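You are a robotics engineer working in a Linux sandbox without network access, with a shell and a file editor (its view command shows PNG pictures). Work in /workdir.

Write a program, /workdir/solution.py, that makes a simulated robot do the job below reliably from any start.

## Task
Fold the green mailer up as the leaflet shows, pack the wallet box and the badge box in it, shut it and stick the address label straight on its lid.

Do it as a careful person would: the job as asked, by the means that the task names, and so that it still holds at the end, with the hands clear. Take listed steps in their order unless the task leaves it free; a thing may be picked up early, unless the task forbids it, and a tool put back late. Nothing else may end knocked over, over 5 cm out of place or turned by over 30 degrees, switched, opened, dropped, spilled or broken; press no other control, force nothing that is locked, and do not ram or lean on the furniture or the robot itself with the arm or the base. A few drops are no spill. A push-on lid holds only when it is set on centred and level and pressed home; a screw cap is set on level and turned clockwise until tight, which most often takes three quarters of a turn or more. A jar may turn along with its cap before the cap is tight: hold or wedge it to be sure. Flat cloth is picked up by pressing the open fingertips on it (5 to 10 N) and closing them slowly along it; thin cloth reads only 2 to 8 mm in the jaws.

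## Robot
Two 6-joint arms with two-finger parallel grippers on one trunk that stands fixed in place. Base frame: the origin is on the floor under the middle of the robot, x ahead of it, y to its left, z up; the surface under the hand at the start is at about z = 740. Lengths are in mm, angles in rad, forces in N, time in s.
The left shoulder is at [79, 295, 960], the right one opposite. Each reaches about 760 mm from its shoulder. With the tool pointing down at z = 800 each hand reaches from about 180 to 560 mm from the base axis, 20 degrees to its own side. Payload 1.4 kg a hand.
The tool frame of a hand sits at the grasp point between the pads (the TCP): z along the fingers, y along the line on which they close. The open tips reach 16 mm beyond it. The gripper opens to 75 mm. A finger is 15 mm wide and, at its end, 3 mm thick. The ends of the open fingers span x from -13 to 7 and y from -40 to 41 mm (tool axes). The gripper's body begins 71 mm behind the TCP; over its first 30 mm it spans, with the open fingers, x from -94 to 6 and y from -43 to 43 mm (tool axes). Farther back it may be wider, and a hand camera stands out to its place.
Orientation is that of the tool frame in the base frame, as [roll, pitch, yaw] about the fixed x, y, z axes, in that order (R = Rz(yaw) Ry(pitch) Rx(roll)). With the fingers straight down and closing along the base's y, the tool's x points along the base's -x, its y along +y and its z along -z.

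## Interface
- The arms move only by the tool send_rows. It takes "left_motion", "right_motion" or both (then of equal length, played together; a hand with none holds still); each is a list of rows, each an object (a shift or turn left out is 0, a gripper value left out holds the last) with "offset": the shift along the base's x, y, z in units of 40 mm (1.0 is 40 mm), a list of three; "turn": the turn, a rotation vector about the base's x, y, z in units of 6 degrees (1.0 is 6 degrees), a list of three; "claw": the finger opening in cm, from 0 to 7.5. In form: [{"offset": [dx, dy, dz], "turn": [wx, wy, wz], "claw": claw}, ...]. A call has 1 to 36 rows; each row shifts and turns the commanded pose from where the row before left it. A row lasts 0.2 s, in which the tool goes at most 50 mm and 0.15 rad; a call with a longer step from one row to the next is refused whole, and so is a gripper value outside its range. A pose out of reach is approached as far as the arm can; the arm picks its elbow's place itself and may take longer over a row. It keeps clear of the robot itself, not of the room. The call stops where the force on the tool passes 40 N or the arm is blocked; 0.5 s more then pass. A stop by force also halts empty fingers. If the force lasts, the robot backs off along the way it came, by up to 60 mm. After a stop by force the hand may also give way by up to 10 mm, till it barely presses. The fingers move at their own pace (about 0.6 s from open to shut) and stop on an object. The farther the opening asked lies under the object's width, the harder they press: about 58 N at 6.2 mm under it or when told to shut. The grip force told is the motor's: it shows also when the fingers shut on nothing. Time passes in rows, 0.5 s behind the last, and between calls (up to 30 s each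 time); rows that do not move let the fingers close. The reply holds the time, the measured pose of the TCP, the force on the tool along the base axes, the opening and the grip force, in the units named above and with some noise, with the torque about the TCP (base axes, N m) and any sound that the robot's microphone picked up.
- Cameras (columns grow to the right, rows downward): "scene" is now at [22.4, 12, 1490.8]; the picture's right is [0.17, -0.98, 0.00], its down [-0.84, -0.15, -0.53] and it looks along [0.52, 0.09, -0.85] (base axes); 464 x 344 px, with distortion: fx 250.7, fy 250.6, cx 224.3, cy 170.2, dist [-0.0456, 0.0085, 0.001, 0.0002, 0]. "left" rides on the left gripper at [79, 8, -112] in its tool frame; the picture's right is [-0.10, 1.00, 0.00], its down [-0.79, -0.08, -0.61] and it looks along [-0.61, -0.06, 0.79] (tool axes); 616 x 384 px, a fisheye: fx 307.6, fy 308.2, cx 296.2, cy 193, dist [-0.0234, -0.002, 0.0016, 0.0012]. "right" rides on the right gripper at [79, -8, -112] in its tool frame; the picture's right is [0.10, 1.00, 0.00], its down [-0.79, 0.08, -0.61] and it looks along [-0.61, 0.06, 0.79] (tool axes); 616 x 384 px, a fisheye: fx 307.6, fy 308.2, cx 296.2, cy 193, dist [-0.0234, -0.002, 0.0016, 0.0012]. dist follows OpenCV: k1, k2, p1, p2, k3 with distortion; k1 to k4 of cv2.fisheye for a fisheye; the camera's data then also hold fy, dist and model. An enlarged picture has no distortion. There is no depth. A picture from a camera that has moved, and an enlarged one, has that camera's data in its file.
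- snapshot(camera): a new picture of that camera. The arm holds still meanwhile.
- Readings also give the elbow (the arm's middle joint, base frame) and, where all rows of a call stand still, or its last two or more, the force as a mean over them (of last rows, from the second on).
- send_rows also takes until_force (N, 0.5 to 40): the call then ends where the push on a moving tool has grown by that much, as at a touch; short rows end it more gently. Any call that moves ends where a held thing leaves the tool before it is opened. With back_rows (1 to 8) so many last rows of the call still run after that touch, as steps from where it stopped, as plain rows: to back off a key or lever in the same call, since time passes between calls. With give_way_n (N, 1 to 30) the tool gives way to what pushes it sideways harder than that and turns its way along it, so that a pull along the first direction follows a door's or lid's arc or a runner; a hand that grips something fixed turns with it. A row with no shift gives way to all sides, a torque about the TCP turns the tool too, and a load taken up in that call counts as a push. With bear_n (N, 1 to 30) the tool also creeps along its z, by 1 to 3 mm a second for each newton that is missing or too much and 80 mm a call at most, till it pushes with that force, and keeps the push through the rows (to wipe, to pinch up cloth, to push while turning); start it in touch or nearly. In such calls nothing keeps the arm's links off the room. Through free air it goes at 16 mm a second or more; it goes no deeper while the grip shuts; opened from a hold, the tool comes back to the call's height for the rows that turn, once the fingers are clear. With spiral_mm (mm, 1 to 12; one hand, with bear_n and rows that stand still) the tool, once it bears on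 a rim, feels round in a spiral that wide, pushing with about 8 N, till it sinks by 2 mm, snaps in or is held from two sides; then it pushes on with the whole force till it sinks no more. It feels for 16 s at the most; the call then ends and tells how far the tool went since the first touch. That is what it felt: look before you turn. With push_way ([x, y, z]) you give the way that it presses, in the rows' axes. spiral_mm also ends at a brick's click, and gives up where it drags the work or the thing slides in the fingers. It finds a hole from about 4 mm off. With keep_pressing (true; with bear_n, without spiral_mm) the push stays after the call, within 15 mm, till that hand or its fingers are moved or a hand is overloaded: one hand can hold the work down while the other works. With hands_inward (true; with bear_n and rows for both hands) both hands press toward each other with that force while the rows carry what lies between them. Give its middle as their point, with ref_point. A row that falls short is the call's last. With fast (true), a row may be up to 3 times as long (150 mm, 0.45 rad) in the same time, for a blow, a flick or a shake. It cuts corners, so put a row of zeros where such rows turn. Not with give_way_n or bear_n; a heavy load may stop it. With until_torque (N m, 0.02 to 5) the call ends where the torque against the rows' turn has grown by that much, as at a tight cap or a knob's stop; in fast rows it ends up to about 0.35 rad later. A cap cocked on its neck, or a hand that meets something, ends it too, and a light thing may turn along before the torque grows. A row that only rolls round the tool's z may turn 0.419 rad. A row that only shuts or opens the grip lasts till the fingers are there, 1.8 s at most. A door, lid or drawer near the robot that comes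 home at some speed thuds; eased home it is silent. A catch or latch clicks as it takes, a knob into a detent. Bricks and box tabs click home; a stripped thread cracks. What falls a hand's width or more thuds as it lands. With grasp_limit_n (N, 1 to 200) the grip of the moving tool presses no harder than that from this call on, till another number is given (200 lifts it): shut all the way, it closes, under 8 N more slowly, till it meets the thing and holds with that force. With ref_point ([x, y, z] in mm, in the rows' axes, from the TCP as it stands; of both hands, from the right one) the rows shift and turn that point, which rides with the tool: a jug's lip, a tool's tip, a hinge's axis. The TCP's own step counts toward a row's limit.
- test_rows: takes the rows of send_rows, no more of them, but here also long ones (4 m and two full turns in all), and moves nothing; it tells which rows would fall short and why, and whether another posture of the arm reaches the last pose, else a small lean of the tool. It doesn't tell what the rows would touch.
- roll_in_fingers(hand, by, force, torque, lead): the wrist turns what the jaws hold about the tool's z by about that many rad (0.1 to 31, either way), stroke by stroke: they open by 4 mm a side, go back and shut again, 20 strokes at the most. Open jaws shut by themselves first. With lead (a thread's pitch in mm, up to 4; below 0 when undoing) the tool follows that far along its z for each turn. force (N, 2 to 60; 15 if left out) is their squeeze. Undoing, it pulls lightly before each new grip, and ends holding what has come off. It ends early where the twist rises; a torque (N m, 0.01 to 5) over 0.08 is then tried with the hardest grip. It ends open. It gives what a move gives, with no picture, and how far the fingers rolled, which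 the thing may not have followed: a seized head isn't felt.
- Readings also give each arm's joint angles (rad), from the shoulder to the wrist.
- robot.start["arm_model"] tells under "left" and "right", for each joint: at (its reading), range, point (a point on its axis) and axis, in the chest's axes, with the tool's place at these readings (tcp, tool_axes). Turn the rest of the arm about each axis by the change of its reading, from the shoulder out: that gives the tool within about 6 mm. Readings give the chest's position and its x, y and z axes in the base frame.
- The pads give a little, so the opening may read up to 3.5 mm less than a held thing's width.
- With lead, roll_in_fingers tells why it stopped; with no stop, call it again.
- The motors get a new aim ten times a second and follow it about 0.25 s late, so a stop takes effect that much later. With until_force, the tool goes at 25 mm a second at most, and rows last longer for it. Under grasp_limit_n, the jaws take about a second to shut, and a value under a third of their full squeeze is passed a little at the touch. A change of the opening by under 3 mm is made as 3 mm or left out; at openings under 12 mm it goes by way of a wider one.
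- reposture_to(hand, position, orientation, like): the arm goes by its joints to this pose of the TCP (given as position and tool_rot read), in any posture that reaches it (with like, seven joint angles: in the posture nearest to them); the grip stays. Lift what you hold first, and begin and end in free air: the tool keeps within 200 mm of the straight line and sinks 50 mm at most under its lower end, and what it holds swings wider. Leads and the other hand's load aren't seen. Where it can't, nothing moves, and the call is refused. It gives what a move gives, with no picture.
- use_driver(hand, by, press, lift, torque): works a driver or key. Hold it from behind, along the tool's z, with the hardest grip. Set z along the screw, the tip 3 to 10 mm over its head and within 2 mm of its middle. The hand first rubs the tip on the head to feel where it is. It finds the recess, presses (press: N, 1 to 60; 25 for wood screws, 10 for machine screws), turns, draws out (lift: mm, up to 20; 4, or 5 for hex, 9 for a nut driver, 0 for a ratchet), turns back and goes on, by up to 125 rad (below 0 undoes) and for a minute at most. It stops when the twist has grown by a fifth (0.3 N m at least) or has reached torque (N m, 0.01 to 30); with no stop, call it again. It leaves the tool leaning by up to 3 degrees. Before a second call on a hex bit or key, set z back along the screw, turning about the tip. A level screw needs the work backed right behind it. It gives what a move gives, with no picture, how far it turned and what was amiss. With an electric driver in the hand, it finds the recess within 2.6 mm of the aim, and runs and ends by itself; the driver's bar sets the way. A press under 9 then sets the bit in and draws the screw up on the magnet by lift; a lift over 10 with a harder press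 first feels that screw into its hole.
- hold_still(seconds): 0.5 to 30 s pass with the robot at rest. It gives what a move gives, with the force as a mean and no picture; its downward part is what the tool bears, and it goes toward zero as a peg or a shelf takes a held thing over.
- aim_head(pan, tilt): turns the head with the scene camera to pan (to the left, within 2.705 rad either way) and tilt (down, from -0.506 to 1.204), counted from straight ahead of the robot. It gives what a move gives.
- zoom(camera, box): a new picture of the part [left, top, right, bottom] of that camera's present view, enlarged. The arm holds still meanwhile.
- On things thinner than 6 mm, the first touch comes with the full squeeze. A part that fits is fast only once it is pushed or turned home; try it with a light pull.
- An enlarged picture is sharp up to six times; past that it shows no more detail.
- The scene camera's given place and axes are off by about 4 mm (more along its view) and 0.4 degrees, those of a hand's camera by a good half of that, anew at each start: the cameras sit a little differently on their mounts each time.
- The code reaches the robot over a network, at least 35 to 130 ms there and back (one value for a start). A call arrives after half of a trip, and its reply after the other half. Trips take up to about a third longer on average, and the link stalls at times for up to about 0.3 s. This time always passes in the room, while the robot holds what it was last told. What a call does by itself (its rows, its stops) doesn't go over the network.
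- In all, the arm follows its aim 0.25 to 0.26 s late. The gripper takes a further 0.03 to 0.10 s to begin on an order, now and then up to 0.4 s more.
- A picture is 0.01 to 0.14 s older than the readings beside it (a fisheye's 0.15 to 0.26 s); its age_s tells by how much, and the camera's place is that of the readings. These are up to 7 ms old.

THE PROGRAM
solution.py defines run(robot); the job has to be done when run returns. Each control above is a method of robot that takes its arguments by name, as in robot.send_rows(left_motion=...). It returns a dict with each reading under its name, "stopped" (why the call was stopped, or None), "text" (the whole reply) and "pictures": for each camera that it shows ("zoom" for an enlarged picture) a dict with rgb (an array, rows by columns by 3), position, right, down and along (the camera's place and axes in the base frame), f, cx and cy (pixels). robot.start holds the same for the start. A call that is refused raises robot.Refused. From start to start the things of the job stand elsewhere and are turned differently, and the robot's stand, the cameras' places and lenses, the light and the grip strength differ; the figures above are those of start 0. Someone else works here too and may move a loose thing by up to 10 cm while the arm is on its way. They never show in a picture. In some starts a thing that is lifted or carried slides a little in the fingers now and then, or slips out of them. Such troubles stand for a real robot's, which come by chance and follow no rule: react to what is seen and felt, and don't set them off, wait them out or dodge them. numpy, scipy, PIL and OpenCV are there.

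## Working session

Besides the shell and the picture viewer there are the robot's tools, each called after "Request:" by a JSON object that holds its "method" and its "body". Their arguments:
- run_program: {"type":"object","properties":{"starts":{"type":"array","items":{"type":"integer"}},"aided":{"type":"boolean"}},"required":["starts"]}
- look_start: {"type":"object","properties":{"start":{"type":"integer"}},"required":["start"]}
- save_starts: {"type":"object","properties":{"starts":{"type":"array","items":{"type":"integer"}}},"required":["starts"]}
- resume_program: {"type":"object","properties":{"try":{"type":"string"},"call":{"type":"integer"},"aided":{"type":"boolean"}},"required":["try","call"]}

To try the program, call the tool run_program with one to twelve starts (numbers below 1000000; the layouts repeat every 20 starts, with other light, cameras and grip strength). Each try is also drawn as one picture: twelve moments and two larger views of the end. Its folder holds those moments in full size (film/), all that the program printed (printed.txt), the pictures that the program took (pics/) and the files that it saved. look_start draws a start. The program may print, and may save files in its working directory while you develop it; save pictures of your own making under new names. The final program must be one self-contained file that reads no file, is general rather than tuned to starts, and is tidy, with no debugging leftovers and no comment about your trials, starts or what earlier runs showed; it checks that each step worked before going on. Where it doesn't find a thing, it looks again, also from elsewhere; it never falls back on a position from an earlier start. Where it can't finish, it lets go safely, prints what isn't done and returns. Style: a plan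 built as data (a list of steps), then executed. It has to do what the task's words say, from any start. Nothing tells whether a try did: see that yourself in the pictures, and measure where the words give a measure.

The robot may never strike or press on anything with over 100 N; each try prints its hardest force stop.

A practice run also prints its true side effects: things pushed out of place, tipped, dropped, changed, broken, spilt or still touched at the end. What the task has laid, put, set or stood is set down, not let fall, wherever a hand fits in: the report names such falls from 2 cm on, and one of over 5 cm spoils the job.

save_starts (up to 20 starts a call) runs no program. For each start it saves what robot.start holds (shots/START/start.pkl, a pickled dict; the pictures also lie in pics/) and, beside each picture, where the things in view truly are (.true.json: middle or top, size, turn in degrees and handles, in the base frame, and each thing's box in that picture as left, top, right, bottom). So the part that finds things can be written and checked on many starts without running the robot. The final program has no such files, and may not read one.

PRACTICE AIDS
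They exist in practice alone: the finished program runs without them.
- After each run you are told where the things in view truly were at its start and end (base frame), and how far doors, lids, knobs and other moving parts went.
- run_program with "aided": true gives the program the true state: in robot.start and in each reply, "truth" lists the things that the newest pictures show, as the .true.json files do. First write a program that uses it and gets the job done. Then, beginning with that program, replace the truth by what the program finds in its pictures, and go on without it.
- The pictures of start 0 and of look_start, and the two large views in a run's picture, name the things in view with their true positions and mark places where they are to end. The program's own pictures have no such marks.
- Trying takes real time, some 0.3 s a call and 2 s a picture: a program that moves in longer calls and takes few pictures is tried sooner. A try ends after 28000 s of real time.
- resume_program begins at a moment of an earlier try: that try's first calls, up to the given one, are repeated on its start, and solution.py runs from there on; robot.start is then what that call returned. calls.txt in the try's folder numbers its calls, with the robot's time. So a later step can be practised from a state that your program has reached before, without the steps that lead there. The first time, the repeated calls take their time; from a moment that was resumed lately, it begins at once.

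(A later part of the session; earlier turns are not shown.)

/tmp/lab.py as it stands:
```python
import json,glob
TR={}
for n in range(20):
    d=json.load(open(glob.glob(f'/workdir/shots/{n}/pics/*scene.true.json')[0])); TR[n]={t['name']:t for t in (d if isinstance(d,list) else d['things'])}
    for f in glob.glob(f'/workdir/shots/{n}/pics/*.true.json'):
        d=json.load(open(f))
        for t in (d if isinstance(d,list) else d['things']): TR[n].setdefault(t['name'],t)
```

```bash
cd /workdir; cat dev/c_sight.py; cat dev/d_look.py
```

```text
# ---------------------------------------------------------------- seeing how the mailer is folded

HINGES = list(PANELS)[1:]


def panel_faces(name):
    """The faces of a panel, anticlockwise from outside, and whether each is green: cut edges and slots aren't."""
    outline = PANELS[name][1]
    creases = [(at[:2], out[:2]) for other, (parent, _, at, out) in PANELS.items() if parent and name in (other, parent)]
    faces = [([(*p, CARD) for p in outline], 1), ([(*p, 0) for p in outline[::-1]], 1)]
    if name == "base":
        faces += [([(x + a, b, CARD + 0.1) for a, b in ((-2, -9), (2, -9), (2, 8), (-2, 8))], 0) for x in (-77, 77)]
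    for a, b in zip(outline, np.roll(outline, -1, 0)):
        creased = any(abs((a - at) @ out) + abs((b - at) @ out) < 3 for at, out in creases)
        faces.append(([(*a, 0), (*b, 0), (*b, CARD), (*a, CARD)], int(creased)))
    return [(list(PANELS).index(name), corners + corners[-1:] * (8 - len(corners)), green) for corners, green in faces]


OWNERS, CORNERS, GREEN = map(np.array, zip(*[face for name in PANELS for face in panel_faces(name)]))


def ramp(value, low, high):
    return np.clip((value - low) / (high - low), 0, 1).astype(np.float32)


class Tints:
    """For each pixel, how surely it shows green card, something yellow, dark or white, or the wooden table."""

    def __init__(self, view):
        image, self.known = cv2.GaussianBlur(view.rgb.astype(np.float32), (0, 0), 0.5), view.hidden == 0
        total = image.sum(-1) + 15
        lead = (image[..., 1] - image[..., ::2].max(-1)) / total
        full = np.median(lead[lead > 0.04]) if (lead > 0.04).any() else 0.12
        self.green = ramp(lead / max(full, 0.08), 0.1, 0.7)
        warm = (lead < 0.01) & (image[..., 0] - image[..., 2] > 0.045 * total) & (total > 200)
        ratio = (image + 5) / ((np.median(image[warm], 0) if warm.any() else np.array([180, 160, 125])) + 5)
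        cool, light = np.log(ratio[..., 2] / ratio[..., 0]), ratio.mean(-1)
        self.yellow = ramp(-cool, 0.35, 0.65) * ramp(light, 0.25, 0.4)
        self.dark = ramp(light, 0.8, 0.45) * ramp(cool - np.minimum(light - 0.4, 0), 0.05, 0.2) * (1 - self.green)
        self.white = ramp(light, 0.7, 0.95) * ramp(cool, 0.12, 0.24) * (1 - self.green)
        self.wood = np.clip(1 - self.green - self.yellow - self.dark - self.white, 0, 1) * ramp(light, 0.25, 0.4)

    def votes(self, tint):
        """For each pixel: 1 for the tint, -1 for card or table, 0 for what is hidden or may be print."""
        return (getattr(self, tint) - self.wood - self.green * (tint != "green")) * self.known


def closed(mask, size):
    return cv2.morphologyEx(mask, cv2.MORPH_CLOSE, cv2.getStructuringElement(cv2.MORPH_ELLIPSE, (size, size)))


def opened(mask, size):
    return 1 - closed(1 - mask, size)


def draw(view, mailer):
    """Where an enlarged picture would show the mailer's green."""
    frames = inv(view.pose) @ np.array([mailer.frames[name] for name in PANELS])
    corners = carry(frames[OWNERS], CORNERS)
    normals = np.cross(corners[:, 1] - corners[:, 0], corners[:, 2] - corners[:, 1])
    offsets = (normals * corners[:, 0]).sum(1)
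    at = corners[..., :2] / corners[..., 2:] * view.focal + view.centre
    size = view.rgb.shape[1::-1]
    low, high = np.clip(at.min(1), 0, size).astype(int), np.clip(at.max(1) + 2, 0, size).astype(int)
    u, v = [((np.arange(n) - c) / f).astype(np.float32) for n, c, f in zip(size, view.centre, view.focal)]
    nearness, green = np.zeros((2, *size[::-1]), np.float32)
    for i in np.flatnonzero((offsets < 0) & (high > low).all(1)):
        (left, top), (right, bottom) = low[i], high[i]
        inside = np.zeros((bottom - top, right - left), np.uint8)
        cv2.fillConvexPoly(inside, np.round((at[i] - low[i]) * 16).astype(np.int32), 1, shift=4)
        a, b, c = (normals[i] / offsets[i]).tolist()
        near = np.minimum(a * u[left:right] + (b * v[top:bottom, None] + c), 1 / corners[i, :, 2].min(), dtype=np.float32)
        shown = (inside > 0) & (near > nearness[top:bottom, left:right])
        np.copyto(nearness[top:bottom, left:right], near, where=shown)
        np.copyto(green[top:bottom, left:right], GREEN[i], where=shown)
    return green


class Fit:
    """Matches the mailer's model to an enlarged picture. A state is x, y, yaw and the angle of each crease.

    Where the picture is marked, the leaflet is behind the mailer: white isn't card there, and green may be print."""

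    STEPS = np.r_[0.6, 0.6, 0.25, [0.5 if name in ("back wall", "lid") else 1.0 for name in HINGES]]
    LEAST = np.array([-4 if "wall" in name else -24 for name in HINGES])

    def __init__(self, view, expected, unsure, latched):
        tints = Tints(view)
        others = closed(opened(np.clip(2 * (tints.yellow + tints.dark + tints.white * tints.known), 0, 1), 5), 15)
        self.view, self.seen, self.bare = view, tints.green, 1 - cv2.dilate(others, np.ones((3, 3)))
        self.floor = -tints.known.astype(np.float32)
        self.expected = np.r_[expected.place[:2, 3], yaw_of(expected.place), [expected.angles[name] for name in HINGES]]
        self.spread = np.r_[200, 200, 60, [50 if name in unsure else 4 for name in HINGES]]
        self.loose = [3 + i for i, name in enumerate(HINGES) if name not in latched]
        # The outside of the lid is printed, so only its outline counts once it shows.
        self.grain = 15 if expected.angles["lid"] > 45 else 1
        self.seen = closed(self.seen, self.grain)

    def drawn(self, state):
        green = draw(self.view, self.mailer(state))
        return closed(green, self.grain) if self.grain > 1 else green

    @staticmethod
    def mailer(state):
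        return Mailer(flat(*state[:3]), dict(zip(HINGES, state[3:])))

    def wrong(self, drawn, blur):
        return cv2.GaussianBlur(np.maximum(drawn - self.seen, self.floor) * self.bare, (0, 0), blur)

    def misfit(self, state, blur):
        every = max(1, int(blur))
        return self.wrong(self.drawn(state), blur)[::every, ::every].ravel() * every * 0.45

    def cost(self, state):
        wrong = self.misfit(state, 1.0)
        return wrong @ wrong + 8 * np.log1p(((state - self.expected) / self.spread) ** 2 / 8).sum()

    def refine(self, state, free, blurs):
        state = state.copy()
        for blur in blurs:
            probes = np.diag(self.STEPS * blur)[free]
            jac = np.array([(self.misfit(state + d, blur) - self.misfit(state - d, blur)) / (2 * d.sum()) for d in probes])
            for _ in range(3):
                off = ((state - self.expected) / self.spread)[free]
                pull = 1 / (1 + off**2 / 8) / self.spread[free] ** 2
                change = np.linalg.solve(jac @ jac.T + np.diag(pull + 0.1 / probes.sum(1) ** 2),
                                         -jac @ self.misfit(state, blur) - pull * off * self.spread[free])
                state[free] += change
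                state[3:] = state[3:].clip(self.LEAST, 145)
        return state

    def sweep(self, state, index):
        """The best state that differs from this one in a single crease."""
        angles = np.r_[state[index], np.arange(self.LEAST[index - 3] // 6 * 6 + 6, 125, 3.0)]
        return min((np.r_[state[:index], angle, state[index + 1:]] for angle in angles), key=self.cost)

    def best(self, shifts):
        """How badly the best state fits, and its mailer; shifts (x, y and rad) tell where to begin."""
        place, unsure = [0, 1, 2], [i for i in self.loose if self.spread[i] > 10]
        guesses = [self.expected + np.r_[x, y, np.degrees(yaw), np.zeros(len(HINGES))] for x, y, yaw in shifts]
        state = min((self.refine(guess, place, (12, 6, 3)) for guess in guesses), key=self.cost)
        for swept in (unsure, unsure, self.loose):
            for index in swept:
                state = self.sweep(state, index)
            state = min(state, self.refine(state, place + self.loose, (3, 1.5)), key=self.cost)
        drawn = self.drawn(state)
        wrong = self.wrong(drawn, 1.5) * cv2.dilate(drawn, np.ones((13, 13)))
        return (wrong**2).sum() / ((drawn * self.bare).sum() + 1), self.mailer(state)


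# ---------------------------------------------------------------- looking

def cover(arm, tool, width):
    """The places and radii of balls that hide at least what an arm does."""
    points = balls(arm, tool, width)
    return np.vstack([points, points[-7:-2] + 45 * UP]), np.r_[RADII, RADII[-7:-2]] * 1.15 + 4


def without_arms(hands, view):
    """A view with the arms marked as hiding what lies behind them, and with the trunk before the table left out."""
    if hands.near is not None:
        for x, y in product((0, 60, 120), range(-600, 600, 60)):
            tile = block("tile", flat(hands.near - 32 - x, y, 0), (60, 60, 0)).corners()
            if carry(inv(view.pose), tile)[:, 2].min() > 10:
                hide(view, tile)
    for arm in hands.arms.values():
        hide(view, *cover(arm, arm.tool(), arm.width))
    return view


def lookout(hands, side, target, heading, steep, distance, width=0.0):
    """A pose in which a hand's camera looks at a target along about a heading and downward by so many degrees."""
    arm, tools = hands.arms[side], []
    toward = unit((arm.shoulder - target) * (1, 1, 0))
    for shift, extra in sorted(product(range(0, 161, 40), (0, 10, 25, -12, -24)), key=lambda by: by[0] + 5 * abs(by[1])):
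        rot = turn(UP, heading) @ turn((0, 1, 0), steep + extra + 24 - 90) @ pointing()
        sight = turn(UP, heading) @ turn((0, 1, 0), steep + extra) @ (distance, 0, 0)
        tool = holding(rot, arm.mount[:3, 3], target + shift * toward - sight)
        tools.append(raised(tool, max(0, TABLE + 60 - carry(tool, TIP)[2])))
    scores = ease(arm, np.array(tools), width, [], other=hands.filled(OTHER[side]))
    for solid in hands.solids():
        scores = np.minimum(scores, (solid.distance(balls(arm, np.array(tools), width)) - RADII).min(1) / 40)
    return tools[(scores > 0.7).argmax()] if scores.max() > 0.7 else None


def bearing(arm, point):
    return np.degrees(np.arctan2(*(point - arm.shoulder)[1::-1]))


def watch(hands, points, right):
    """A view from the head or the left hand that shows some points from above, past the right hand in some pose."""
    arm, middle, scene = hands.arms["left"], points.mean(0), hands.rig.scene
    places, radii = cover(hands.arms["right"], right, 0)

    def merit(eye):
        clear = cdist(np.linspace(eye, points, 40).reshape(-1, 3), places) > radii
        return clear.reshape(40, len(points), -1).all((0, 2)).mean() + 0.5 * unit(eye - middle)[2]

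    tools = [lookout(hands, "left", middle, bearing(arm, middle) + swing, steep, 250, 75)
             for steep in (85, 65) for swing in (0, -40, 40)]
    eyes = [(scene.pose[:3, 3], None)] + [(carry(tool, arm.mount[:3, 3]), tool) for tool in tools if tool is not None]
    tool = max(eyes, key=lambda eye: merit(eye[0]))[1]
    if tool is None:
        return scene
    hands.travel("left", tool, 75)
    return hands.rig.look("left")


def views(hands):
    """Pictures of the table: from the head, turned this way and that, and then from each hand."""
    for pan in (0, 0.3, -0.3):
        hands.rig.aim_head(pan)
        yield without_arms(hands, hands.rig.look("scene"))
    for side, arm in hands.arms.items():
        target = np.array([430, 230 * arm.sign, TABLE])
        tool = lookout(hands, side, target, bearing(arm, target), 70, 380)
        if tool is not None:
            hands.travel(side, tool)
            yield without_arms(hands, hands.rig.look(side))
            hands.draw_back(side)


def search(hands, name, finder):
    """What a finder makes of the first picture in which it finds something."""
    for view in views(hands):
        found = finder(view)
        if found is not None:
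            hands.draw_back()
            hands.rig.aim_head(0)
            return found
    raise Trouble(f"the {name} isn't to be seen")


def on_table(hands, right=-650):
    """Marks the cells of the table, up to some y on the right, that are within reach."""
    return (np.abs(XS - hands.near - 260) < 280) * ((YS < hands.left + 20) & (YS > right))[:, None]


def close_look(hands, view, solid, tint, margin=12):
    """The pose of a thing of some tint from an enlarged picture, or None if it isn't about where the solid is."""
    close = without_arms(hands, hands.rig.zoom(view, solid.corners(), margin))
    corners = carry(inv(solid.frame), solid.corners())
    place, share = match(close, Tints(close).votes(tint), corners, solid.frame)
    return place if share > 0.4 else None


def find_label(hands):
    def finder(view):
        place, score = spot_label(view, on_table(hands))
        return close_look(hands, view, block("label", place, LABEL), "white") if score > 0.3 else None

    hands.label = search(hands, "label", finder)
    hands.things["feeder"] = block("feeder", hands.label @ pose((0, 40, -FEEDER[2])), np.add(FEEDER, (14, 14, 0)))
    hands.things["label"] = block("label", hands.label, np.add(LABEL, (10, 10, 4)), low=-6)


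def find_box(hands, name):
    def finder(view):
        if "feeder" in hands.things:
            hide(view, block("feeder", hands.things["feeder"].frame, np.add(FEEDER, 16)).corners())
        place, score = spot_box(view, name, on_table(hands, -450))
        return close_look(hands, view, block(name, place, GOODS[name]), COLOURS[name]) if score > 0.3 else None

    hands.things[name] = block(name, search(hands, name, finder), GOODS[name])


def find_boxes(hands):
    for name in GOODS:
        find_box(hands, name)


def come_over(hands, name, tool, claw):
    """Bring the left hand over a box and see that this still lies where it did."""
    hands.travel("left", tool, claw)
    view, box = without_arms(hands, hands.rig.look("left")), hands.things[name]
    place, share = match(view, Tints(view).votes(COLOURS[name]), carry(inv(box.frame), box.corners()), box.frame)
    if share < 0.15 or np.linalg.norm(carry(place @ inv(box.frame), box.corners()) - box.corners(), axis=1).max() > 14:
        raise Trouble(f"the {name} isn't where it was")
    return place @ inv(box.frame)


def find_blank(hands):
    """Find the flat blank, the edges of the table and the leaflet."""
    def finder(view):
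        place = spot_blank(view)
        if place is not None:
            hands.near, hands.left = table_edges(view)
            leaflet = spot_leaflet(view, place)[0]
            hands.things["leaflet"] = block("leaflet", leaflet, (430, 120, 290))
        return place

    hands.near = None
    hands.mailer = Mailer(search(hands, "green mailer", finder))


def fixed_creases(hands, shape):
    """The creases that needn't be looked at: the latched ones, and those that a lowered lid hides."""
    return hands.latched | ({"flap", "left wing", "right wing"} if shape.angles["lid"] > 35 else set())


def look(hands, before=None, unsure=()):
    """See where the mailer lies and how it is folded: as expected, as before, or otherwise at the creases named."""
    expected = hands.mailer
    shapes = [expected]
    if before is not None and before.angles != expected.angles:
        shapes.append(before.folded({name: expected.angles[name] for name in hands.latched}))
    corners = np.vstack([solid.corners() for shape in shapes + [expected.folded({name: angle}) for name in unsure for angle in (0, 45, 90)]
                         for solid in shape.solids()])

    def finder(view, margin=35, shifts=tuple(product((-60, 0, 60), (-60, 0, 60), (-0.3, 0, 0.3)))):
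        close = hands.rig.zoom(view, corners, margin)
        if expected.angles["lid"] < 35:
            hide(close, hands.things["leaflet"].corners())
        misfit, mailer = min((Fit(close, shape, unsure, fixed_creases(hands, shape)).best(shifts) for shape in shapes),
                             key=lambda fit: fit[0])
        return mailer if misfit < (0.06 if mailer.angles["lid"] > 35 and len(shifts) > 1 else 0.03) else None

    hands.mailer = finder(hands.rig.scene, 8, [(0, 0, 0)]) or search(hands, "green mailer", finder)


def look_at_lid(hands):
    """From above a lid that is ajar looks shut, so look at it from the side."""
    m, fits = hands.mailer, []
    shapes = [m.folded({"lid": lid, "flap": flap}) for lid, flap in ((46, 74), (53, 58), (80, 95))]
    corners = np.vstack([solid.corners() for lid in (30, 90) for solid in m.folded({"lid": lid}).solids()])
    for swing, side in product((10, 30, 50), SIDES):
        heading = yaw_of(m.place) + 90 + (90 - swing) * WAY[side]
        tool = lookout(hands, side, m.at("base", 0, 0, WALL + 25), heading, 18, 250)
        if tool is not None:
            hands.travel(side, tool)
            close = hands.rig.zoom(hands.rig.look(side), corners)
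            fits += [Fit(close, shape, ("lid",), set(PANELS) - {"lid"}).best([(0, 0, 0)]) for shape in shapes]
            hands.draw_back(side)
            misfit, seen = min(fits, key=lambda fit: fit[0])
            if misfit < 0.02 + 0.01 * len(fits) / len(shapes):
                lid, flap = min(seen.angles["lid"], 90), seen.angles["flap"]
                hands.mailer = m.folded({"lid": lid, "flap": 95 if lid > 61 else min(flap, 74)})
                return
    raise Trouble("the lid can't be made out")


def look_for_box(hands, name):
    """See whether a box lies in the mailer, or else where it does lie."""
    m, size = hands.mailer, GOODS[name]
    if m.angles["left outer wall"] > 80:
        mouth = block("mouth", m.place, (146, 98, WALL), WALL).corners()
        close = hands.rig.zoom(hands.rig.scene, mouth, 25)
        hide(close, mouth)
        if (getattr(Tints(close), COLOURS[name]) * close.hidden).sum() / close.hidden.sum() > 0.3 * size[0] * size[1] / (146 * 98):
            hands.floor += size[2]
            del hands.things[name]
            return
    find_box(hands, name)


def look_for_label(hands):
    """See whether the label lies on the lid, or else where it does lie."""
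    if hands.pinch is None:
        place = close_look(hands, hands.rig.scene, block("label", hands.mailer.place @ ON_LID, LABEL), "white", 25)
        if place is None:
            find_label(hands)
        else:
            hands.label = place


# Each sighting: how far the camera is swung round the blank, how steeply it looks down, and from how far.
TOUR = ((0, 62, 270), (-70, 55, 230), (-35, 85, 240), (35, 45, 230), (80, 70, 230), (30, 88, 210), (0, 45, 200))


def calibrate(hands):
    """Look at the flat blank from many sides, to learn where the hands and the cameras truly are."""
    rig = hands.rig
    scene = rig.look("scene")
    close = rig.zoom(scene, carry(hands.mailer.place, rim(OUTLINE)[0]))
    from_head = sight_blank(close, hands.mailer.place, 2)
    if from_head is None:
        raise Trouble("the outline of the blank can't be made out")
    calibration = Calibration(rig, level(close.pose @ inv(from_head[0])))
    for side, arm in rig.arms.items():
        middle, count = carry(calibration.blank, (0, 40, 0)), 0
        for swing, steep, distance in TOUR:
            tool = lookout(hands, side, middle, bearing(arm, middle) + swing * arm.sign, steep, distance)
            if tool is not None:
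                hands.travel(side, tool)
                count += calibration.add(side, rig.look(side))
        hands.draw_back(side)
        if count < 3:
            raise Trouble(f"the {side} hand's camera doesn't see enough of the blank")
    hands.mailer = Mailer(calibration.blank)
    rig.head_error = inv(scene.told) @ calibration.blank @ from_head[0] @ inv(close.pose) @ scene.pose
    rig.look("scene")
```

```bash
cd /workdir; cat dev/e_fold.py
```

```text
# ---------------------------------------------------------------- folding

def reach_of(panel):
    """How far a panel reaches from its crease."""
    _, outline, at, out = PANELS[panel]
    return ((outline - at[:2]) @ out[:2]).max()


class Straddle:
    """The jaws set across a crease. Places are given outward from the crease and above the table."""

    def __init__(self, mailer, panel, station, lean, face):
        _, _, at, out = PANELS[panel]
        along = np.cross(out, UP)
        self.rot = mailer.place[:3, :3] @ turn(out, lean) @ pointing(face=face * along)
        self.foot, self.out = carry(mailer.place, at * (1, 1, 0) + station * np.abs(along)), mailer.way(out)
        self.inner, self.reach = -np.sign(self.rot[:, 1] @ self.out), reach_of(panel)

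    def tool(self, outward, height, roll, width):
        """The pose with the inner fingertip at a place and the hand rolled inward by so many degrees."""
        rot = turn(np.cross(self.out, UP), roll) @ self.rot
        place = self.foot + outward * self.out + (height + 5.5 * abs(rot[2, 0])) * UP
        return holding(rot, TIP + (0, self.inner * width / 2, 0), place)


def straddles(hands, side, panel, stations, path, shapes=None, touched=(*PANELS, "table"), other=None):
    """The ways to set the jaws across a crease, each with its ease, the best first."""
    ways = [Straddle(hands.mailer, panel, station, lean, face)
            for station in stations for lean in range(-50, 51, 10) for face in (1, -1)]
    tools, widths = np.array([[mark.tool for mark in path(way)] for way in ways]), [m.claw for m in path(ways[0])]
    scores = hands.rate(side, tools, widths, shapes, touched, other)
    merit = np.minimum(scores, 1.1) + [-0.6 * way.rot[2, 2] for way in ways]
    return [(merit[i], scores[i], ways[i]) for i in np.argsort(-merit)]


BEHIND = 7


def crease_path(way, roll):
    return [Mark(way.tool(-BEHIND, CARD + up, r, 70), 70) for up, r in ((30, 6), (0, -2), (0, roll / 2), (0, roll), (30, roll))]


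def crease(hands, side, way, roll, spare):
    """Press behind the crease with one fingertip, feel for the panel's edge with the other and roll it up.

    A first short stroke lifts the edge off the table. The jaws are to span the panel and so much to spare."""
    rig, arm, behind = hands.rig, hands.arms[side], BEHIND
    wide, tight = min(way.reach + 18, 75), way.reach - 12

    def set_at(tilt, width, claw=None, rows=1, force=20):
        tool = way.tool(-behind, CARD, tilt, width)
        return Mark(tool, claw, -min(force, strongest(arm, tool)) * UP - 0.1 * force * way.out, rows)

    def set_down():
        rig.move({side: [way.tool(-behind, CARD + 8, 6, wide)]}, step=12)
        rig.settle(side, 2.5, 2)
        rig.move({side: [set_at(6, wide, rows=2, force=3), set_at(6, wide, rows=4)]}, step=8)

    def catches(tilt):
        rig.move({side: [set_at(tilt + 2, wide, wide, 3), set_at(tilt, wide, rows=2),
                         set_at(tilt, way.reach + 5, tight, 9)]}, slips=1, grasp_limit_n=5)
        return arm.width > tight + 3

    def roll_up(tilt, angle, seconds):
        rig.move({side: [set_at(r, arm.width) for r in np.linspace(tilt, angle, 5)]}, step=7, slips=1, grasp_limit_n=6)
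        kept = arm.width > tight + 5
        rig.wait(seconds if kept else 0.5)
        rig.move({side: [Mark(arm.aim, 75, 0.6 * arm.wanted), set_at(angle, 75, rows=2, force=0)]
                  + [Mark(way.tool(-behind, CARD + 8, r, wide), wide) for r in np.linspace(angle, 6, 4)]}, step=15, slips=1)
        return kept

    hands.travel(side, way.tool(-behind, CARD + 28, 6, wide), wide)
    tilt = 3.5
    for angle, seconds in ((20, 2), (roll, 9), (roll, 9)):
        set_down()
        tilt = next((tilt for tilt in np.arange(tilt, -6, -1.5) if catches(tilt)), None)
        if tilt is None or not catches(tilt - 2):
            raise Trouble("the fingertip doesn't find the edge of the card")
        astray = arm.width - way.reach - spare
        if roll_up(tilt - 2, angle, seconds) and angle == roll:
            return
        behind -= np.clip(0.8 * astray, -4, 4)
        tilt -= angle == roll


def lift_edge(hands, panel, stations, roll, spare=4):
    """Bend a flat panel up far enough for a finger to get under it. The outer fingertip has to stay on the table."""
    options, roll = [], roll - 0.5 * max(hands.mailer.angles[panel], 0)
    for side in SIDES:
        for merit, score, way in straddles(hands, side, panel, stations, lambda way: crease_path(way, roll))[:12]:
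            force = np.mean([strongest(hands.arms[side], mark.tool).clip(0, 22) for mark in crease_path(way, roll)[1:4:2]])
            inside = (way.foot[0] + 70 * way.out[0] - hands.near - 10) / 20
            options.append((merit + force / 11 + min(inside, 1), min(score, inside, (force - 12) / 8), side, way))
    _, score, side, way = max(options, key=lambda option: option[0])
    hands.need(score, f"get under the {panel}")
    hands.draw_back(OTHER[side])
    crease(hands, side, way, roll, spare)
    hands.rig.move({side: [way.tool(-BEHIND, 45, 6, 75)]})
    hands.mailer = hands.mailer.folded({panel: 0.5 * (roll + hands.mailer.angles[panel])})


def push(hands, side, stages, spots, what, seconds=9, back=1, width=0):
    """One hand holds the base down while the other pushes through the stages, waits, and goes part of the way back."""
    holder, shapes = OTHER[side], [stage.mailer for stage in stages]
    tools, score = hands.lay_out(side, stages)
    hold, room = hands.find_hold(holder, spots, shapes, filling(hands.arms[side], tools), width)
    if room < 0.8:
        hold, room = hands.find_hold(holder, spots, shapes, np.array([[*stage.tip, 25] for stage in stages]), width)
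        tools, score = hands.lay_out(side, stages, filling(hands.arms[holder], hold.tool, width))
    hands.need(min(score, room), what)
    hold_down(hands, holder, hold)
    hands.travel(side, tools[0])
    hands.rig.move({side: [Mark(tool, force=1.5 * stage.way) for tool, stage in zip(tools[1:-back], stages[1:])]}, step=9)
    hands.rig.wait(seconds)
    hands.rig.move({side: list(tools[-back:])}, step=15)
    hands.mailer = stages[-1].mailer


def on_panel(mailer, angles, panel, x, y, off=0.0, **more):
    """The stage in which the fingertips push on a panel's outer face, or stand off from it."""
    shape = mailer.folded(angles)
    return Stage(shape.at(panel, x, y, -off), shape.way(UP, panel), shape, **more)


def hold_down(hands, side, hold):
    """Press the mailer down with a hand, unless it does so there already."""
    arm = hands.arms[side]
    pressing = np.linalg.norm(arm.wanted) > 5
    if not pressing or np.linalg.norm(gap(arm.aim, hold.tool)) > 0.01:
        if pressing:
            hands.let_go(side)
        if ease(arm, raised(hold.tool, 25)[None], hold.claw, [], other=hands.filled(OTHER[side]))[0] < 1:
            hands.draw_back(OTHER[side])
        hands.press(side, hold)


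# For each wall: the tab by which it is swung, where that is pinched, the slants to try, and the push per 100 degrees.
SWINGS = {"back wall": ("wing", (96, 168), np.arange(-15, 46, 7.5), 2.4),
          "front wall": ("front ear", (98, -84), -np.arange(15, 61, 7.5), 2.4)}


def plan_swing(hands, side, wall, end):
    """The best way in which a hand goes to a tab, swings the wall over to an angle and back, and leaves."""
    m, way = hands.mailer, WAY[side]
    tab, (x, y), slants, _ = SWINGS[wall]
    tab, start, fingers = f"{side} {tab}", max(m.angles[wall], 5), turn(UP, way * slants) @ (-way, 0, 0)
    grasps = np.concatenate([hand((way * x, y, CARD / 2), fingers, face * np.cross(fingers, UP)) for face in (1, -1)])
    shapes = [m.folded({wall: a, "lid": 0, tab: 0}) for a in np.r_[np.linspace(start, end, 8), 0.8 * end, 0.6 * end]]
    steep = max(m.angles[tab] - 22, 0) * (start < 30)
    bends = [(first, middle, last) for first in (20 + steep / 2 if start < 30 else m.angles[tab]) + np.array([0, 10, 20])
             for middle in (0, -10) + (10,) * (wall == "back wall") for last in (-10, -20, -30)]
    swings = np.concatenate([
        np.stack([shape.folded({tab: np.interp(shape.angles[wall], (start, 88, 142), bend)}).frames[tab] @ grasps
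                  for shape in shapes], 1) for bend in bends])
    rots, spot = swings[:, :1, :3, :3], m.at(tab, way * x, y)
    lowest = spot[2] - np.abs(rots[..., 2, :2]) @ (5.5, 20.5)
    astride = holding(rots, TIP, spot + np.maximum(TABLE + 3 - lowest, 0)[..., None] * UP)
    outside = pose(38 * unit(np.tan(np.radians(steep)) * UP - unit(rots[..., 2] * (1, 1, 0)))) @ astride
    paths = np.concatenate([raised(outside, 25), outside, astride, swings, swings[:, -1:] @ pose((0, 0, -55))], 1)
    scores = np.minimum(hands.rate(side, paths[:, :2], 36), hands.rate(
        side, paths[:, 1:], [36, 36] + [0] * 10 + [30], [m, m, *shapes, shapes[-1]], (tab, PANELS[tab][0])))
    best = (np.minimum(scores, 1.1) - np.linspace(0, 0.05, len(scores))).argmax()
    return scores[best], paths[best], shapes


def swing_wall(hands, wall):
    """Pinch a tab that stands off the table and swing its wall far over, so that it springs back to nearly upright."""
    tab, (x, y) = SWINGS[wall][:2]
    sides = [side for side in SIDES if hands.mailer.at(f"{side} {tab}", WAY[side] * x, y)[2] > TABLE + 7] or ["left"]
    for end in (142, 134, 125, 105, 80):
        score, path, shapes, side = max(((*plan_swing(hands, side, wall, end), side) for side in sides), key=lambda plan: plan[0])
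        if score > 0.5:
            break
    hold, room = hands.find_hold(OTHER[side], on_side_wall(-WAY[side]), shapes, filling(hands.arms[side], path), 66)
    hands.need(min(score, room, (end - 70) / 72, (end - hands.mailer.angles[wall] / 0.6) / 25), f"swing the {wall} up")
    hold_down(hands, OTHER[side], hold)
    hands.travel(side, path[0], claw=36)
    lifts = [Mark(tool, force=(0.5 + SWINGS[wall][3] * shape.angles[wall] / 100) * shape.way(UP, wall))
             for tool, shape in zip(path[4:-3], shapes[1:])]
    hands.rig.move({side: [path[1], path[2], Mark(path[3], 0, rows=5), *lifts]}, step=9, grasp_limit_n=45)
    hands.rig.wait(10)
    hands.rig.move({side: [*path[-3:-1], Mark(path[-2], 30, rows=3), path[-1]]}, step=12)
    hands.mailer = shapes[-1]


def on_side_wall(way):
    return [(way * x, y) for x, y in ((165, 0), (175, 0), (187, 0))]


def fold_ear(hands, side, end):
    m, ear, way, sign = hands.mailer, f"{side} {end} ear", WAY[side], -1 if end == "front" else 1
    start = m.angles[ear]
    steps = [(start, 18), (start, 2)] + [(a, 0) for a in (30, 60, 85, 105, 125) if a > start + 10] + [(105, 4), (75, 18)]
    reached = np.maximum.accumulate([a for a, _ in steps])
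    wall = f"{end} wall"
    stages = [on_panel(m, {ear: a, wall: m.angles[wall] - np.interp(a, (85, 125), (0, 6))}, ear,
                       way * 116, sign * np.interp(far, (30, 85, 125), (67, 72, 67)), off)
              for (a, off), far in zip(steps, reached)]
    spots = [(-way * x, y) for x in (25, 45, 5) for y in (0, -20, 20)]
    push(hands, side, stages, spots, f"fold the {ear}", back=2)


def bear_on_ears(hands, side, *ends):
    """Lay the fingers' edges on one or both ears of a side and draw them down and toward the middle.

    That stands their walls upright, which brings the ears' tops below the fold of the side walls."""
    m, way, both = hands.mailer, WAY[side], len(ends) > 1
    ears = {f"{side} {end} ear": -1 if end == "front" else 1 for end in ends}
    upright = {f"{end} wall": 92 for end in ends} | {ear: max(m.angles[ear], 84) for ear in ears}
    shapes = [m.folded({f"{side} wing": -10})] * 3 + [m.folded(upright | {f"{side} wing": -20})] * 2
    spots = np.array([[shape.at(ear, way * 109, sign * 103.4) for ear, sign in ears.items()] for shape in shapes])
    widths = (np.linalg.norm(spots[:, -1] - spots[:, 0], axis=1) - (6, 6, 6, 8, 20)).clip(0, 75)
    onward = (0, 0, 0, 1, 4) if both else -sum(ears.values()) * np.array([0, 0, 1, 3, 9])
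    places = spots.mean(1) + m.way(np.c_[np.zeros(5), onward, (22, 0, 0, 0, -3)])
    leans = [(45, 1, (-12, 0, 7.5)), (35, 1, (-7, 0, 13))] + [(lean, face, TIP) for lean in (0, 15) for face in (1, -1)]
    paths = np.array([holding(m.place[:3, :3] @ turn((0, 1, 0), way * lean) @ pointing(face=(-way * face, 0, 0)),
                              edge, places) for lean, face, edge in leans])
    scores = hands.rate(side, paths, widths, shapes, tuple(ears), hands.filled(OTHER[side]))
    best = (np.minimum(scores, 0.8) - np.linspace(0, 0.2, len(leans))).argmax()
    hands.need(scores[best], "stand the walls up")
    forces = np.minimum((5, 14, 14, 14) if both else (4, 9, 9, 7), strongest(hands.arms[side], paths[best, -1]))
    hands.travel(side, paths[best, 0], widths[0])
    hands.rig.settle(side, 3, 2)
    hands.rig.move({side: [Mark(tool, width, -force * UP, 4, True)
                           for tool, width, force in zip(paths[best, 1:], widths[1:], forces)]}, step=6, slips=2, grasp_limit_n=30)
    hands.mailer = shapes[-1].folded({f"{side} wing": m.angles[f"{side} wing"]})


def tip_wall(hands, end):
    """Folding its ears leaves a wall leaning back, by the friction in its crease. Tip it upright once."""
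    bear_on_ears(hands, "right", end)
    hands.rig.wait(3)
    hands.let_go("right", 35)
    hands.mailer = hands.mailer.folded({f"{end} wall": 80})


# The way of the jaws that close a side. Each mark holds the inner fingertip's place (outward from the outer wall's
# crease and above the table), the hand's tilt, the opening, and the push downward and inward.
# The fingertip doesn't slide on the card under load, so it keeps its distance from the crease that is to fold.
WALL_UNDER = [(140, 16, 50, 0, 0, 0), (127, 7, 50, 0, 0, 0), (108, 7, 50, 0, 0, 0), (104, 20, 50, 0, 0, 0),
              (97, 39, 50, 0, 0, 0), (79, 67, 48, 10, 0, 0), (48, 91, 46, 20, 0, 0.5), (4, 103, 44, 20, 0, 1),
              (50, 90, 46, 20, 0, 0)]
WALL_BEHIND = [(90, 58, 48, 20, 0, 0), (66, 40, 50, 20, 0, 0), (48, 61, 48, 30, 0, 0.5), (22, 75, 46, 44, 0, 1)]
# Pushed close above the wall's top and drawn away from it, it is this that folds, and not the inner wall.
WALL_OVER = [(-8, 77, 46, 50, 0, 2), (-18, 76, 44, 52, 1, 3.5), (-27, 73, 40, 54, 2.5, 3), (-35, 68, 35, 56, 3, 2),
             (-42, 62, 30, 58, 3.5, 0.5), (-39, 69, 33, 56, 2, 0)]
# The flat of the finger folds the wall's top as far as it goes; its spring then drives the tab down into the slot.
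WALL_IRON = [(-30, 67, 45, 46, 1, 2), (-21, 61, 55, 39, 2, 2), (-21, 56, 55, 39, 6, 2), (-21, 50, 55, 39, 18, 2),
             (-22, 48, 55, 41, 22, 1)]
WALL_DOWN = [(-28, 52, 35, 37, 2, 2), (-33, 40, 10, 35, 2, 1), (-33, 28, 0, 35, 3, 0), (-22, 22, 0, 24, 2, 0),
             (-14, 18, 0, 16, 2, 0), (-8.5, 14, 0, 0, 3, 0)]
WALL_AGAIN = [(-11, 13, 0, 14, 1, 0), (-8.5, 12, 0, 0, 3, 0)]
WALL_UP = [(-14, 13, 0, 16, 0, 0), (-25, 24, 0, 27, 0, 1), (-35, 46, 12, 38, 0, 2), (-37, 63, 32, 46, 0, 2)]
WALL_OFF = [(-22, 58, 55, 41, 0, 0), (-22, 74, 55, 58, 0, 0), (8, 105, 50, 58, 0, 0)]


def wall_marks(way, path, hardest=0):
    return [Mark(way.tool(x, z, -tilt, width or 10), width, -min(down, hardest) * UP - inward * way.out,
                 1 + 2 * bool(down), bool(width)) for x, z, tilt, width, down, inward in path]


def side_walls(side):
    return [f"{side} {name}" for name in ("outer wall", "wall top", "inner wall")]


def closed_side(side):
    return (*side_walls(side), f"{side} front ear", f"{side} back ear")


def tuck_ears(hands, side):
    """Push both ears of a side far in with the open fingers, or they would jam the rising wall."""
    m, way, ears = hands.mailer, WAY[side], [f"{side} front ear", f"{side} back ear"]
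    start = min(m.angles[ear] for ear in ears)
    moments = [(start, start - 25, 30), (start, start - 15, 0), (90, 90, 0), (115, 115, 0), (140, 140, 0), (90, 80, 0), (85, 70, 30)]
    shapes = [m.folded(dict.fromkeys(ears, angle)) for angle, _, _ in moments]
    ends = np.array([[m.folded({ear: angle}).at(ear, way * 114, y, -4) + height * UP for ear, y in zip(ears, (-72, 72))]
                     for _, angle, height in moments])
    widths = np.linalg.norm(ends[:, 1] - ends[:, 0], axis=1).clip(30, 55) - 2
    paths = np.array([holding(m.place[:3, :3] @ turn((1, 0, 0), slant) @ turn((0, 1, 0), way * lean)
                              @ pointing(face=(way * face, 0, 0)), TIP, ends.mean(1))
                      for slant in (0, 6) for lean, face in ((46, 1), (40, 1), (35, -1), (45, -1), (25, -1))])
    scores = hands.rate(side, paths, widths, shapes, ears, hands.filled(OTHER[side]))
    best = (np.minimum(scores, 0.8) - np.linspace(0, 0.1, len(paths))).argmax()
    hands.need(scores[best], f"push the {side} ears in")
    marks = [Mark(tool, width, m.way((-way * push, 0, 0)), gradual=True)
             for tool, width, push in zip(paths[best], widths, (0, 0, 1, 2, 3, 0, 0))]
    hands.travel(side, marks[0].tool, widths[0])
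    hands.rig.move({side: marks[1:5]}, step=8, grasp_limit_n=25)
    hands.rig.wait(9)
    hands.rig.move({side: marks[5:]}, step=8)
    hands.mailer = shapes[-1]


def on_wall_top(mailer, side):
    """Poses that bear on the top of a closed side wall: with the fingers' sloping edge, and then with their tips."""
    way = WAY[side]
    leans = [(45, 1, (-12, 0, 7.5)), (35, 1, (-7, 0, 13))] + [(lean, face, TIP) for lean in (15, 0) for face in (1, -1)]
    return np.array([holding(mailer.place[:3, :3] @ turn(UP, yaw) @ turn((0, 1, 0), way * lean)
                             @ pointing(face=(-way * face, 0, 0)), edge, mailer.at("base", way * 78, -7, 62))
                     for lean, face, edge in leans for yaw in (0, -25, 25)])


def wall_hold(hands, side, other):
    """The best pose in which to bear on a closed side wall, and its ease."""
    tools = on_wall_top(hands.mailer, side)
    scores = hands.rate(side, np.stack([raised(tools, 25), tools], 1), 0, touched=closed_side(side), other=other)
    best = (np.minimum(scores, 0.8) - np.linspace(0, 0.2, len(scores))).argmax()
    return Mark(tools[best], 0), scores[best]


def squared(side):
    return dict.fromkeys((*closed_side(side), "front wall", "back wall"), 89)


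def close_side(hands, side):
    """Close a side, which is done when its tab has clicked. A wall that stays upright only lacks a push on its top."""
    rig, rise = hands.rig, hands.mailer.angles[f"{side} outer wall"]
    if rise < 35:
        rig.heard = ""
    elif rise > 80 and "click" not in rig.heard:
        hold, room = wall_hold(hands, side, None)
        hands.need(room, f"press on the {side} wall")
        hands.draw_back(OTHER[side])
        hands.press(side, hold, 15)
        hands.let_go(side)
    try:
        if "click" not in rig.heard:
            roll_wall(hands, side)
    finally:
        if "click" in rig.heard:
            hands.mailer = hands.mailer.folded(squared(side))
            hands.latched |= set(squared(side))


def roll_wall(hands, side):
    """Raise a side wall, fold it over the ears and squeeze it till its tab clicks into the floor."""
    m, rig, holder, walls = hands.mailer, hands.rig, OTHER[side], side_walls(side)
    flat_yet = bool(m.angles[walls[0]] < 35)
    rise = WALL_UNDER * flat_yet + WALL_BEHIND + WALL_OVER
    shut, whole = m.folded(squared(side) | {f"{side} wing": -15}), rise + WALL_IRON + WALL_DOWN + WALL_OFF
    spots = [(-WAY[side] * x, y) for x in (25, 10, 40, 55) for y in (0, -20, 20)]
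    shapes, options = [m] * (len(rise) - 7) + [shut] * (len(whole) - len(rise) + 7), []
    second = m.angles[f"{holder} outer wall"] > 80
    for _, score, way in straddles(hands, side, walls[0], (0, -10, 10), lambda way: wall_marks(way, whole),
                                      shapes, (*closed_side(side), "table", "base"))[:8]:
        marks = wall_marks(way, whole[len(rise) - 8:])
        filled = np.vstack([filling(hands.arms[side], *mark[:2]) for mark in marks])
        hold, room = wall_hold(hands, holder, filled) if second else hands.find_hold(holder, spots, [m], filled)
        hardest = 1.1 * strongest(hands.arms[side], wall_marks(way, WALL_IRON)[-1].tool)
        options.append((min(score, room, (hardest - 14) / 7, 0.9), -len(options), way, hardest, hold))
        if options[-1][0] >= 0.9:
            break
    score, _, way, hardest, hold = max(options, key=lambda option: option[:2])
    hands.need(score, f"close the {side} side")

    def go(path, step=6):
        rig.move({side: wall_marks(way, path, hardest)}, step=step, slips=5, grasp_limit_n=30)

    hands.draw_back(side)
    hands.press(holder, hold, 17 if second else 24)
    if second and flat_yet and min(m.angles[ear] for ear in closed_side(side)[3:]) < 83:
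        tuck_ears(hands, side)
    hands.travel(side, *wall_marks(way, rise)[0][:2])
    go(rise[1:], 8)
    if not second:
        hands.mailer = m.folded(dict(zip(walls, (90, 40, 45))))
        hands.let_go(holder)
        bear_on_ears(hands, holder, "front", "back")
    go(WALL_IRON)
    for _ in range(3):
        if "click" in rig.heard:
            break
        rig.wait(9)
        go(WALL_DOWN + 2 * WALL_AGAIN + WALL_UP + WALL_IRON)
    go(WALL_OFF, 10)
    hands.mailer = hands.mailer.folded(dict(zip(walls, (55, 50, 65))))
```

```bash
cd /workdir; cat dev/g_label.py; cat tools/lab.py; cat tools/tk.py
```

```text
# ---------------------------------------------------------------- the label

class Pinch:
    """The jaws on the label's free end, in its frame, with the fingers turned from its length by a slant."""

    def __init__(self, slant, face):
        self.slant, self.along = slant, turn(UP, slant) @ (0, 1, 0)
        self.point = np.array([14 * np.sin(np.radians(slant)), -28.5, 0])
        self.grip = hand(self.point, self.along, face * np.cross(self.along, UP))

    def tool(self, pitch, height=0.0, back=0.0, width=0.0):
        """The pose with the fingers pitched down and the lower fingertip at a height over the pinch."""
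        tipped = about(self.point, np.cross(UP, self.along), pitch)
        return pose(height * UP - back * self.along + width / 2 * tipped[:3, 2]) @ tipped @ self.grip

    def picking(self, pitch):
        under = 14 * np.tan(np.radians(pitch)) + 6
        width = max((under + 10) / np.cos(np.radians(pitch)), 26)
        steps = [(-under, 40, width), (-under, 0, width), (-2, 0, width), (0, 0, 0), (15, -4, 0), (35, -9, 0), (70, -19, 0)]
        return np.array([self.tool(pitch, *step) for step in steps]), [step[2] for step in steps]

    def laying(self, pitch):
        hover = 82 * np.sin(np.radians(pitch)) + 10
        return np.array([self.tool(pitch, *step) for step in ((hover + 25, 0), (hover, 0), (11, 0), (6, 0), (9, 0), (9, 24), (35, 28))])


def best_pitch(hands, frame, paths, widths, touched=()):
    """The merit and the ease of the best of some paths of the right hand, which get steeper, and its index."""
    scores = hands.rate("right", frame @ np.array(paths), widths, touched=touched)
    merits = np.minimum(scores, 0.8) - 0.06 * np.arange(len(paths))
    return merits.max(), scores[merits.argmax()], merits.argmax()


def plan_label(hands):
    """The best pinch for both taking the label and laying it, with the ease and the hand's pitch for each."""
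    options, picks, lays = [], (20, 30, 40, 50), (20, 28, 36)
    for pinch in [hands.pinch] if hands.pinch else [Pinch(slant, face) for slant in range(-75, 76, 15) for face in (1, -1)]:
        paths, widths = zip(*map(pinch.picking, picks))
        picking = best_pitch(hands, hands.label, paths, np.max(widths, 0), ("feeder", "label"))
        if picking[1] > -0.3:
            laying = best_pitch(hands, hands.mailer.place @ ON_LID, list(map(pinch.laying, lays)), 0, ("lid", "flap", "front wall"))
            options.append((min(picking[0], laying[0]) + 0.3 * (picking[0] + laying[0]) - abs(pinch.slant) / 400,
                            min(picking[1], laying[1]), pinch, picks[picking[2]], lays[laying[2]]))
    return max(options, key=lambda option: option[0], default=(0, -1, None, 0, 0))[1:]


def take_label(hands, pinch, pitch):
    """Pinch the label's free end and peel it off the feeder. If the arm hides it there, look again without the arm."""
    rig, label, (path, widths) = hands.rig, hands.label, pinch.picking(pitch)
    behind, under, touch, shut, *peel = label @ path
    hands.travel("right", behind, widths[0])
    place = close_look(hands, rig.scene, block("label", label, LABEL), "white")
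    if place is None or np.linalg.norm(gap(place, label)) > 8:
        hands.draw_back("right")
        find_label(hands)
        if np.linalg.norm(gap(hands.label, label)) > 5:
            raise Trouble("the label isn't where it was")
        hands.travel("right", behind, widths[0])
    rig.settle("right", 2, 2)
    rig.move({"right": [under, touch, Mark(shut, 0, rows=8, gradual=True), Mark(shut, rows=3)]}, step=6, grasp_limit_n=25)
    hands.pinch = pinch
    hands.things.pop("label", None)
    rig.move({"right": peel}, step=5)


def aim_label(hands, hover, low):
    """Lower the label till it nearly lies on the lid, and put it straight there. Gives the motion that this took."""
    rig, fix, outline = hands.rig, np.eye(4), block("label", pose(), LABEL).corners()[:4]
    view = watch(hands, carry(hands.mailer.place @ ON_LID, rim(outline[:, :2])[0]), low)
    for tool, height in ((hover, 25), (low, 2), (low, 2), (low, 2), (low, 2)):
        rig.move({"right": [fix @ tool]}, step=6)
        rig.settle("right")
        close = rig.zoom(view, block("mailer", hands.mailer.place, (170, 110, WALL + 20)).corners())
        misfit, mailer = Fit(close, hands.mailer, (), PANELS).best([(0, 0, 0)])
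        if misfit > 0.12 or np.linalg.norm(gap(mailer.place, hands.mailer.place)) > 20:
            raise Trouble("the mailer isn't where it was")
        meant = raised(mailer.place @ ON_LID, height)
        seen, share = match(close, Tints(without_arms(hands, close)).votes("white"), outline, meant)
        if share < -0.15:
            hands.pinch = None
            raise Trouble("the label isn't between the fingers")
        hands.mailer, off = mailer, gap(seen, meant) * (share > 0.2)
        if tool is low and np.linalg.norm(off[:3]) < 4 and abs(off[5]) < 0.02:
            break
        fix = nudged(seen, off * (1, 1, 0, 0, 0, tool is low)) @ inv(seen) @ fix
    return fix


def lay_label(hands):
    """Lay the label on the lid, and let it go once the other hand holds it down."""
    rig, place = hands.rig, hands.mailer.place
    score, pinch, pick, lay = plan_label(hands)
    hands.need(score, "take the label to the lid")
    above, hover, low, *leaving = place @ ON_LID @ pinch.laying(lay)
    hold, room = hands.find_hold("left", [ON_LID[:2, 3] + (0, 17)], [], filling(hands.arms["right"], np.array(leaving)) + (0, 0, 0, 6), 30)
    hands.need(room, "hold the label down")
    if hands.pinch is None:
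        take_label(hands, pinch, pick)
    hands.travel("right", above)
    down, opened, away, off = aim_label(hands, hover, low) @ leaving
    holding_down = hands.mailer.place @ inv(place) @ hold.tool
    hands.travel("left", raised(holding_down, 35), hold.claw)
    rig.move({"right": [down], "left": [raised(holding_down, 18)]}, step=4)
    hands.pinch = None
    try:
        hands.bear("left", holding_down, 8)
    finally:
        rig.move({"right": [Mark(down, 8, rows=3), opened, away, off]}, step=4, slips=1)
    hands.let_go("left")


def smooth_label(hands):
    """Dab the label down all over, from its middle outward, while the other hand keeps the mailer still."""
    spots = sorted(((x, y) for x in range(-24, 25, 12) for y in np.linspace(-37, 37, 7)), key=np.linalg.norm)
    places = carry(hands.label, np.c_[spots, np.zeros(len(spots))])
    hold, room = hands.find_hold("left", [(-55, 0)], [], np.c_[places + 10 * UP, np.full(len(spots), 8)], 50)
    rots = ROTATIONS[ROTATIONS[:, 2, 2] < -0.75]
    scores = hands.rate("right", np.stack([hand_on(rots, place) for place in places[-4:]], 1), 0,
                        other=filling(hands.arms["left"], hold.tool, 50))
    best = (np.minimum(scores, 0.8) - rots[:, 2, 2]).argmax()
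    hands.need(min(room, scores[best]), "smooth the label")
    tools = [hand_on(rots[best], place) for place in places]
    hands.press("left", hold, 10)
    hands.travel("right", raised(tools[0], 20))
    hands.rig.move({"right": [mark for tool in tools for mark in (
        raised(tool, 8), Mark(tool, force=-1.5 * UP, rows=4), Mark(tool, force=-7 * UP, rows=2), Mark(tool, force=-7 * UP),
        Mark(raised(tool, 8), rows=2))]}, step=20)
# rematch the label's aim views with a bent outline
import sys
_b=sys.argv[1:]; sys.argv=[0,'']
exec(open('/workdir/tools/dry2.py').read())
import glob,pickle,re
class _R:
    start=st; calls=0; Refused=Exception
def bent(pinch,pitch,height,soft=1.0):
    outline=np.array([(x,y,0) for x in(-30,30) for y in np.linspace(-42.5,42.5,5)])
    u=(outline-pinch.point)@pinch.along; p=np.radians(pitch*soft); up=np.minimum(u,height/np.sin(p))
    return outline+np.outer(up*(np.cos(p)-1),pinch.along)+np.outer(height-up*np.sin(p),UP)
for run in _b:
  for d in sorted(glob.glob(f'/workdir/runs/{run}_start*')):
    t=open(d+'/log.txt').read(); A=re.findall(r'  AIM (\d+) (\w+) .*?seen \[(.*?)\] (\S+) true \[(.*?)\] (\S+) (\d+) \d+ M .*?\] \S+ \[(.*?)\] (\S+)',t); I=re.findall(r'IN address label \[(.*?)\] (\S+)',t)
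    if not A or not I: continue
    c=re.findall(r'== (\d+) lay the label',t)[-1]
    h=restore(_R(),d.split('runs/')[1]+f'/{int(c):03d}')['hands']; 
    a=A[0]; h.mailer=h.mailer.moved(flat(*map(float,a[7].split()),float(a[8])))
    sc,pinch,pick,lay=plan_label(h); out=[]
    for a in A[-2:]:
        D=pickle.load(open(f'{d}/{int(a[0]):03d}aim.view','rb')); v=View.__new__(View); v.__dict__.update(D)
        P=flat(*map(float,a[7].split()),float(a[8])); votes=Tints(v).votes('white'); r=[]
        for soft in (1,.7):
            seen,share=match(v,votes,bent(pinch,lay,11,soft),P@ON_LID); r.append(f'{wrap(yaw_of(seen)-yaw_of(P),180):.1f} s{share:.2f} {carry(inv(P),seen[:3,3])[:2].round()}')
        out.append(f'old {a[3]} new {r} true {a[5]} t{a[6]}')
    e=carry(inv(P@ON_LID),v.pose[:3,3]).round()
    print(d[-3:],a[1],e,'slant',pinch.slant,'pitch',lay,'FINAL',I[-1][1],I[-1][0],'\n    ',out[-1],flush=True)
# tuck statistics: python3 tools/tk.py 110 111
import sys,glob,re
for run in sys.argv[1:]:
  for d in sorted(glob.glob(f'/workdir/runs/{run}_start*')):
    S={}; on=False; out=''
    for l in open(d+'/log.txt'):
        if l.startswith('=='):
            if on: print(d[-3:],out)
            on='tuck the flap' in l; out=''; first=True
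        m=re.match(r'(\d+) (\w+) ([lr]) (\S+) m(\S+) f(\S+) w(\d+)(.*)',l)
        if m:
            for k,v in re.findall(r'(\w+)=(-?\d+)',m[8]): S[k]=int(v)
            if on and m[2]=='astri': out+=f"{m[3]} W{S.get('LLW')}/{S.get('RLW')} F{S.get('TF')} L{S.get('L')} tip {m[4]} |"; side=m[3]; n=0
            elif on and m[2] in('tuck_','follo') and m[3]==side:
                t=f" w{m[7]}:{S.get('L')}/{S.get('TF')}"
                if not out.endswith(t) and (n<9 or m[2]=='tuck_'): out+=t; n+=1
        if on and 'left the tool' in l: out+=' !'
    if on: print(d[-3:],out)
```

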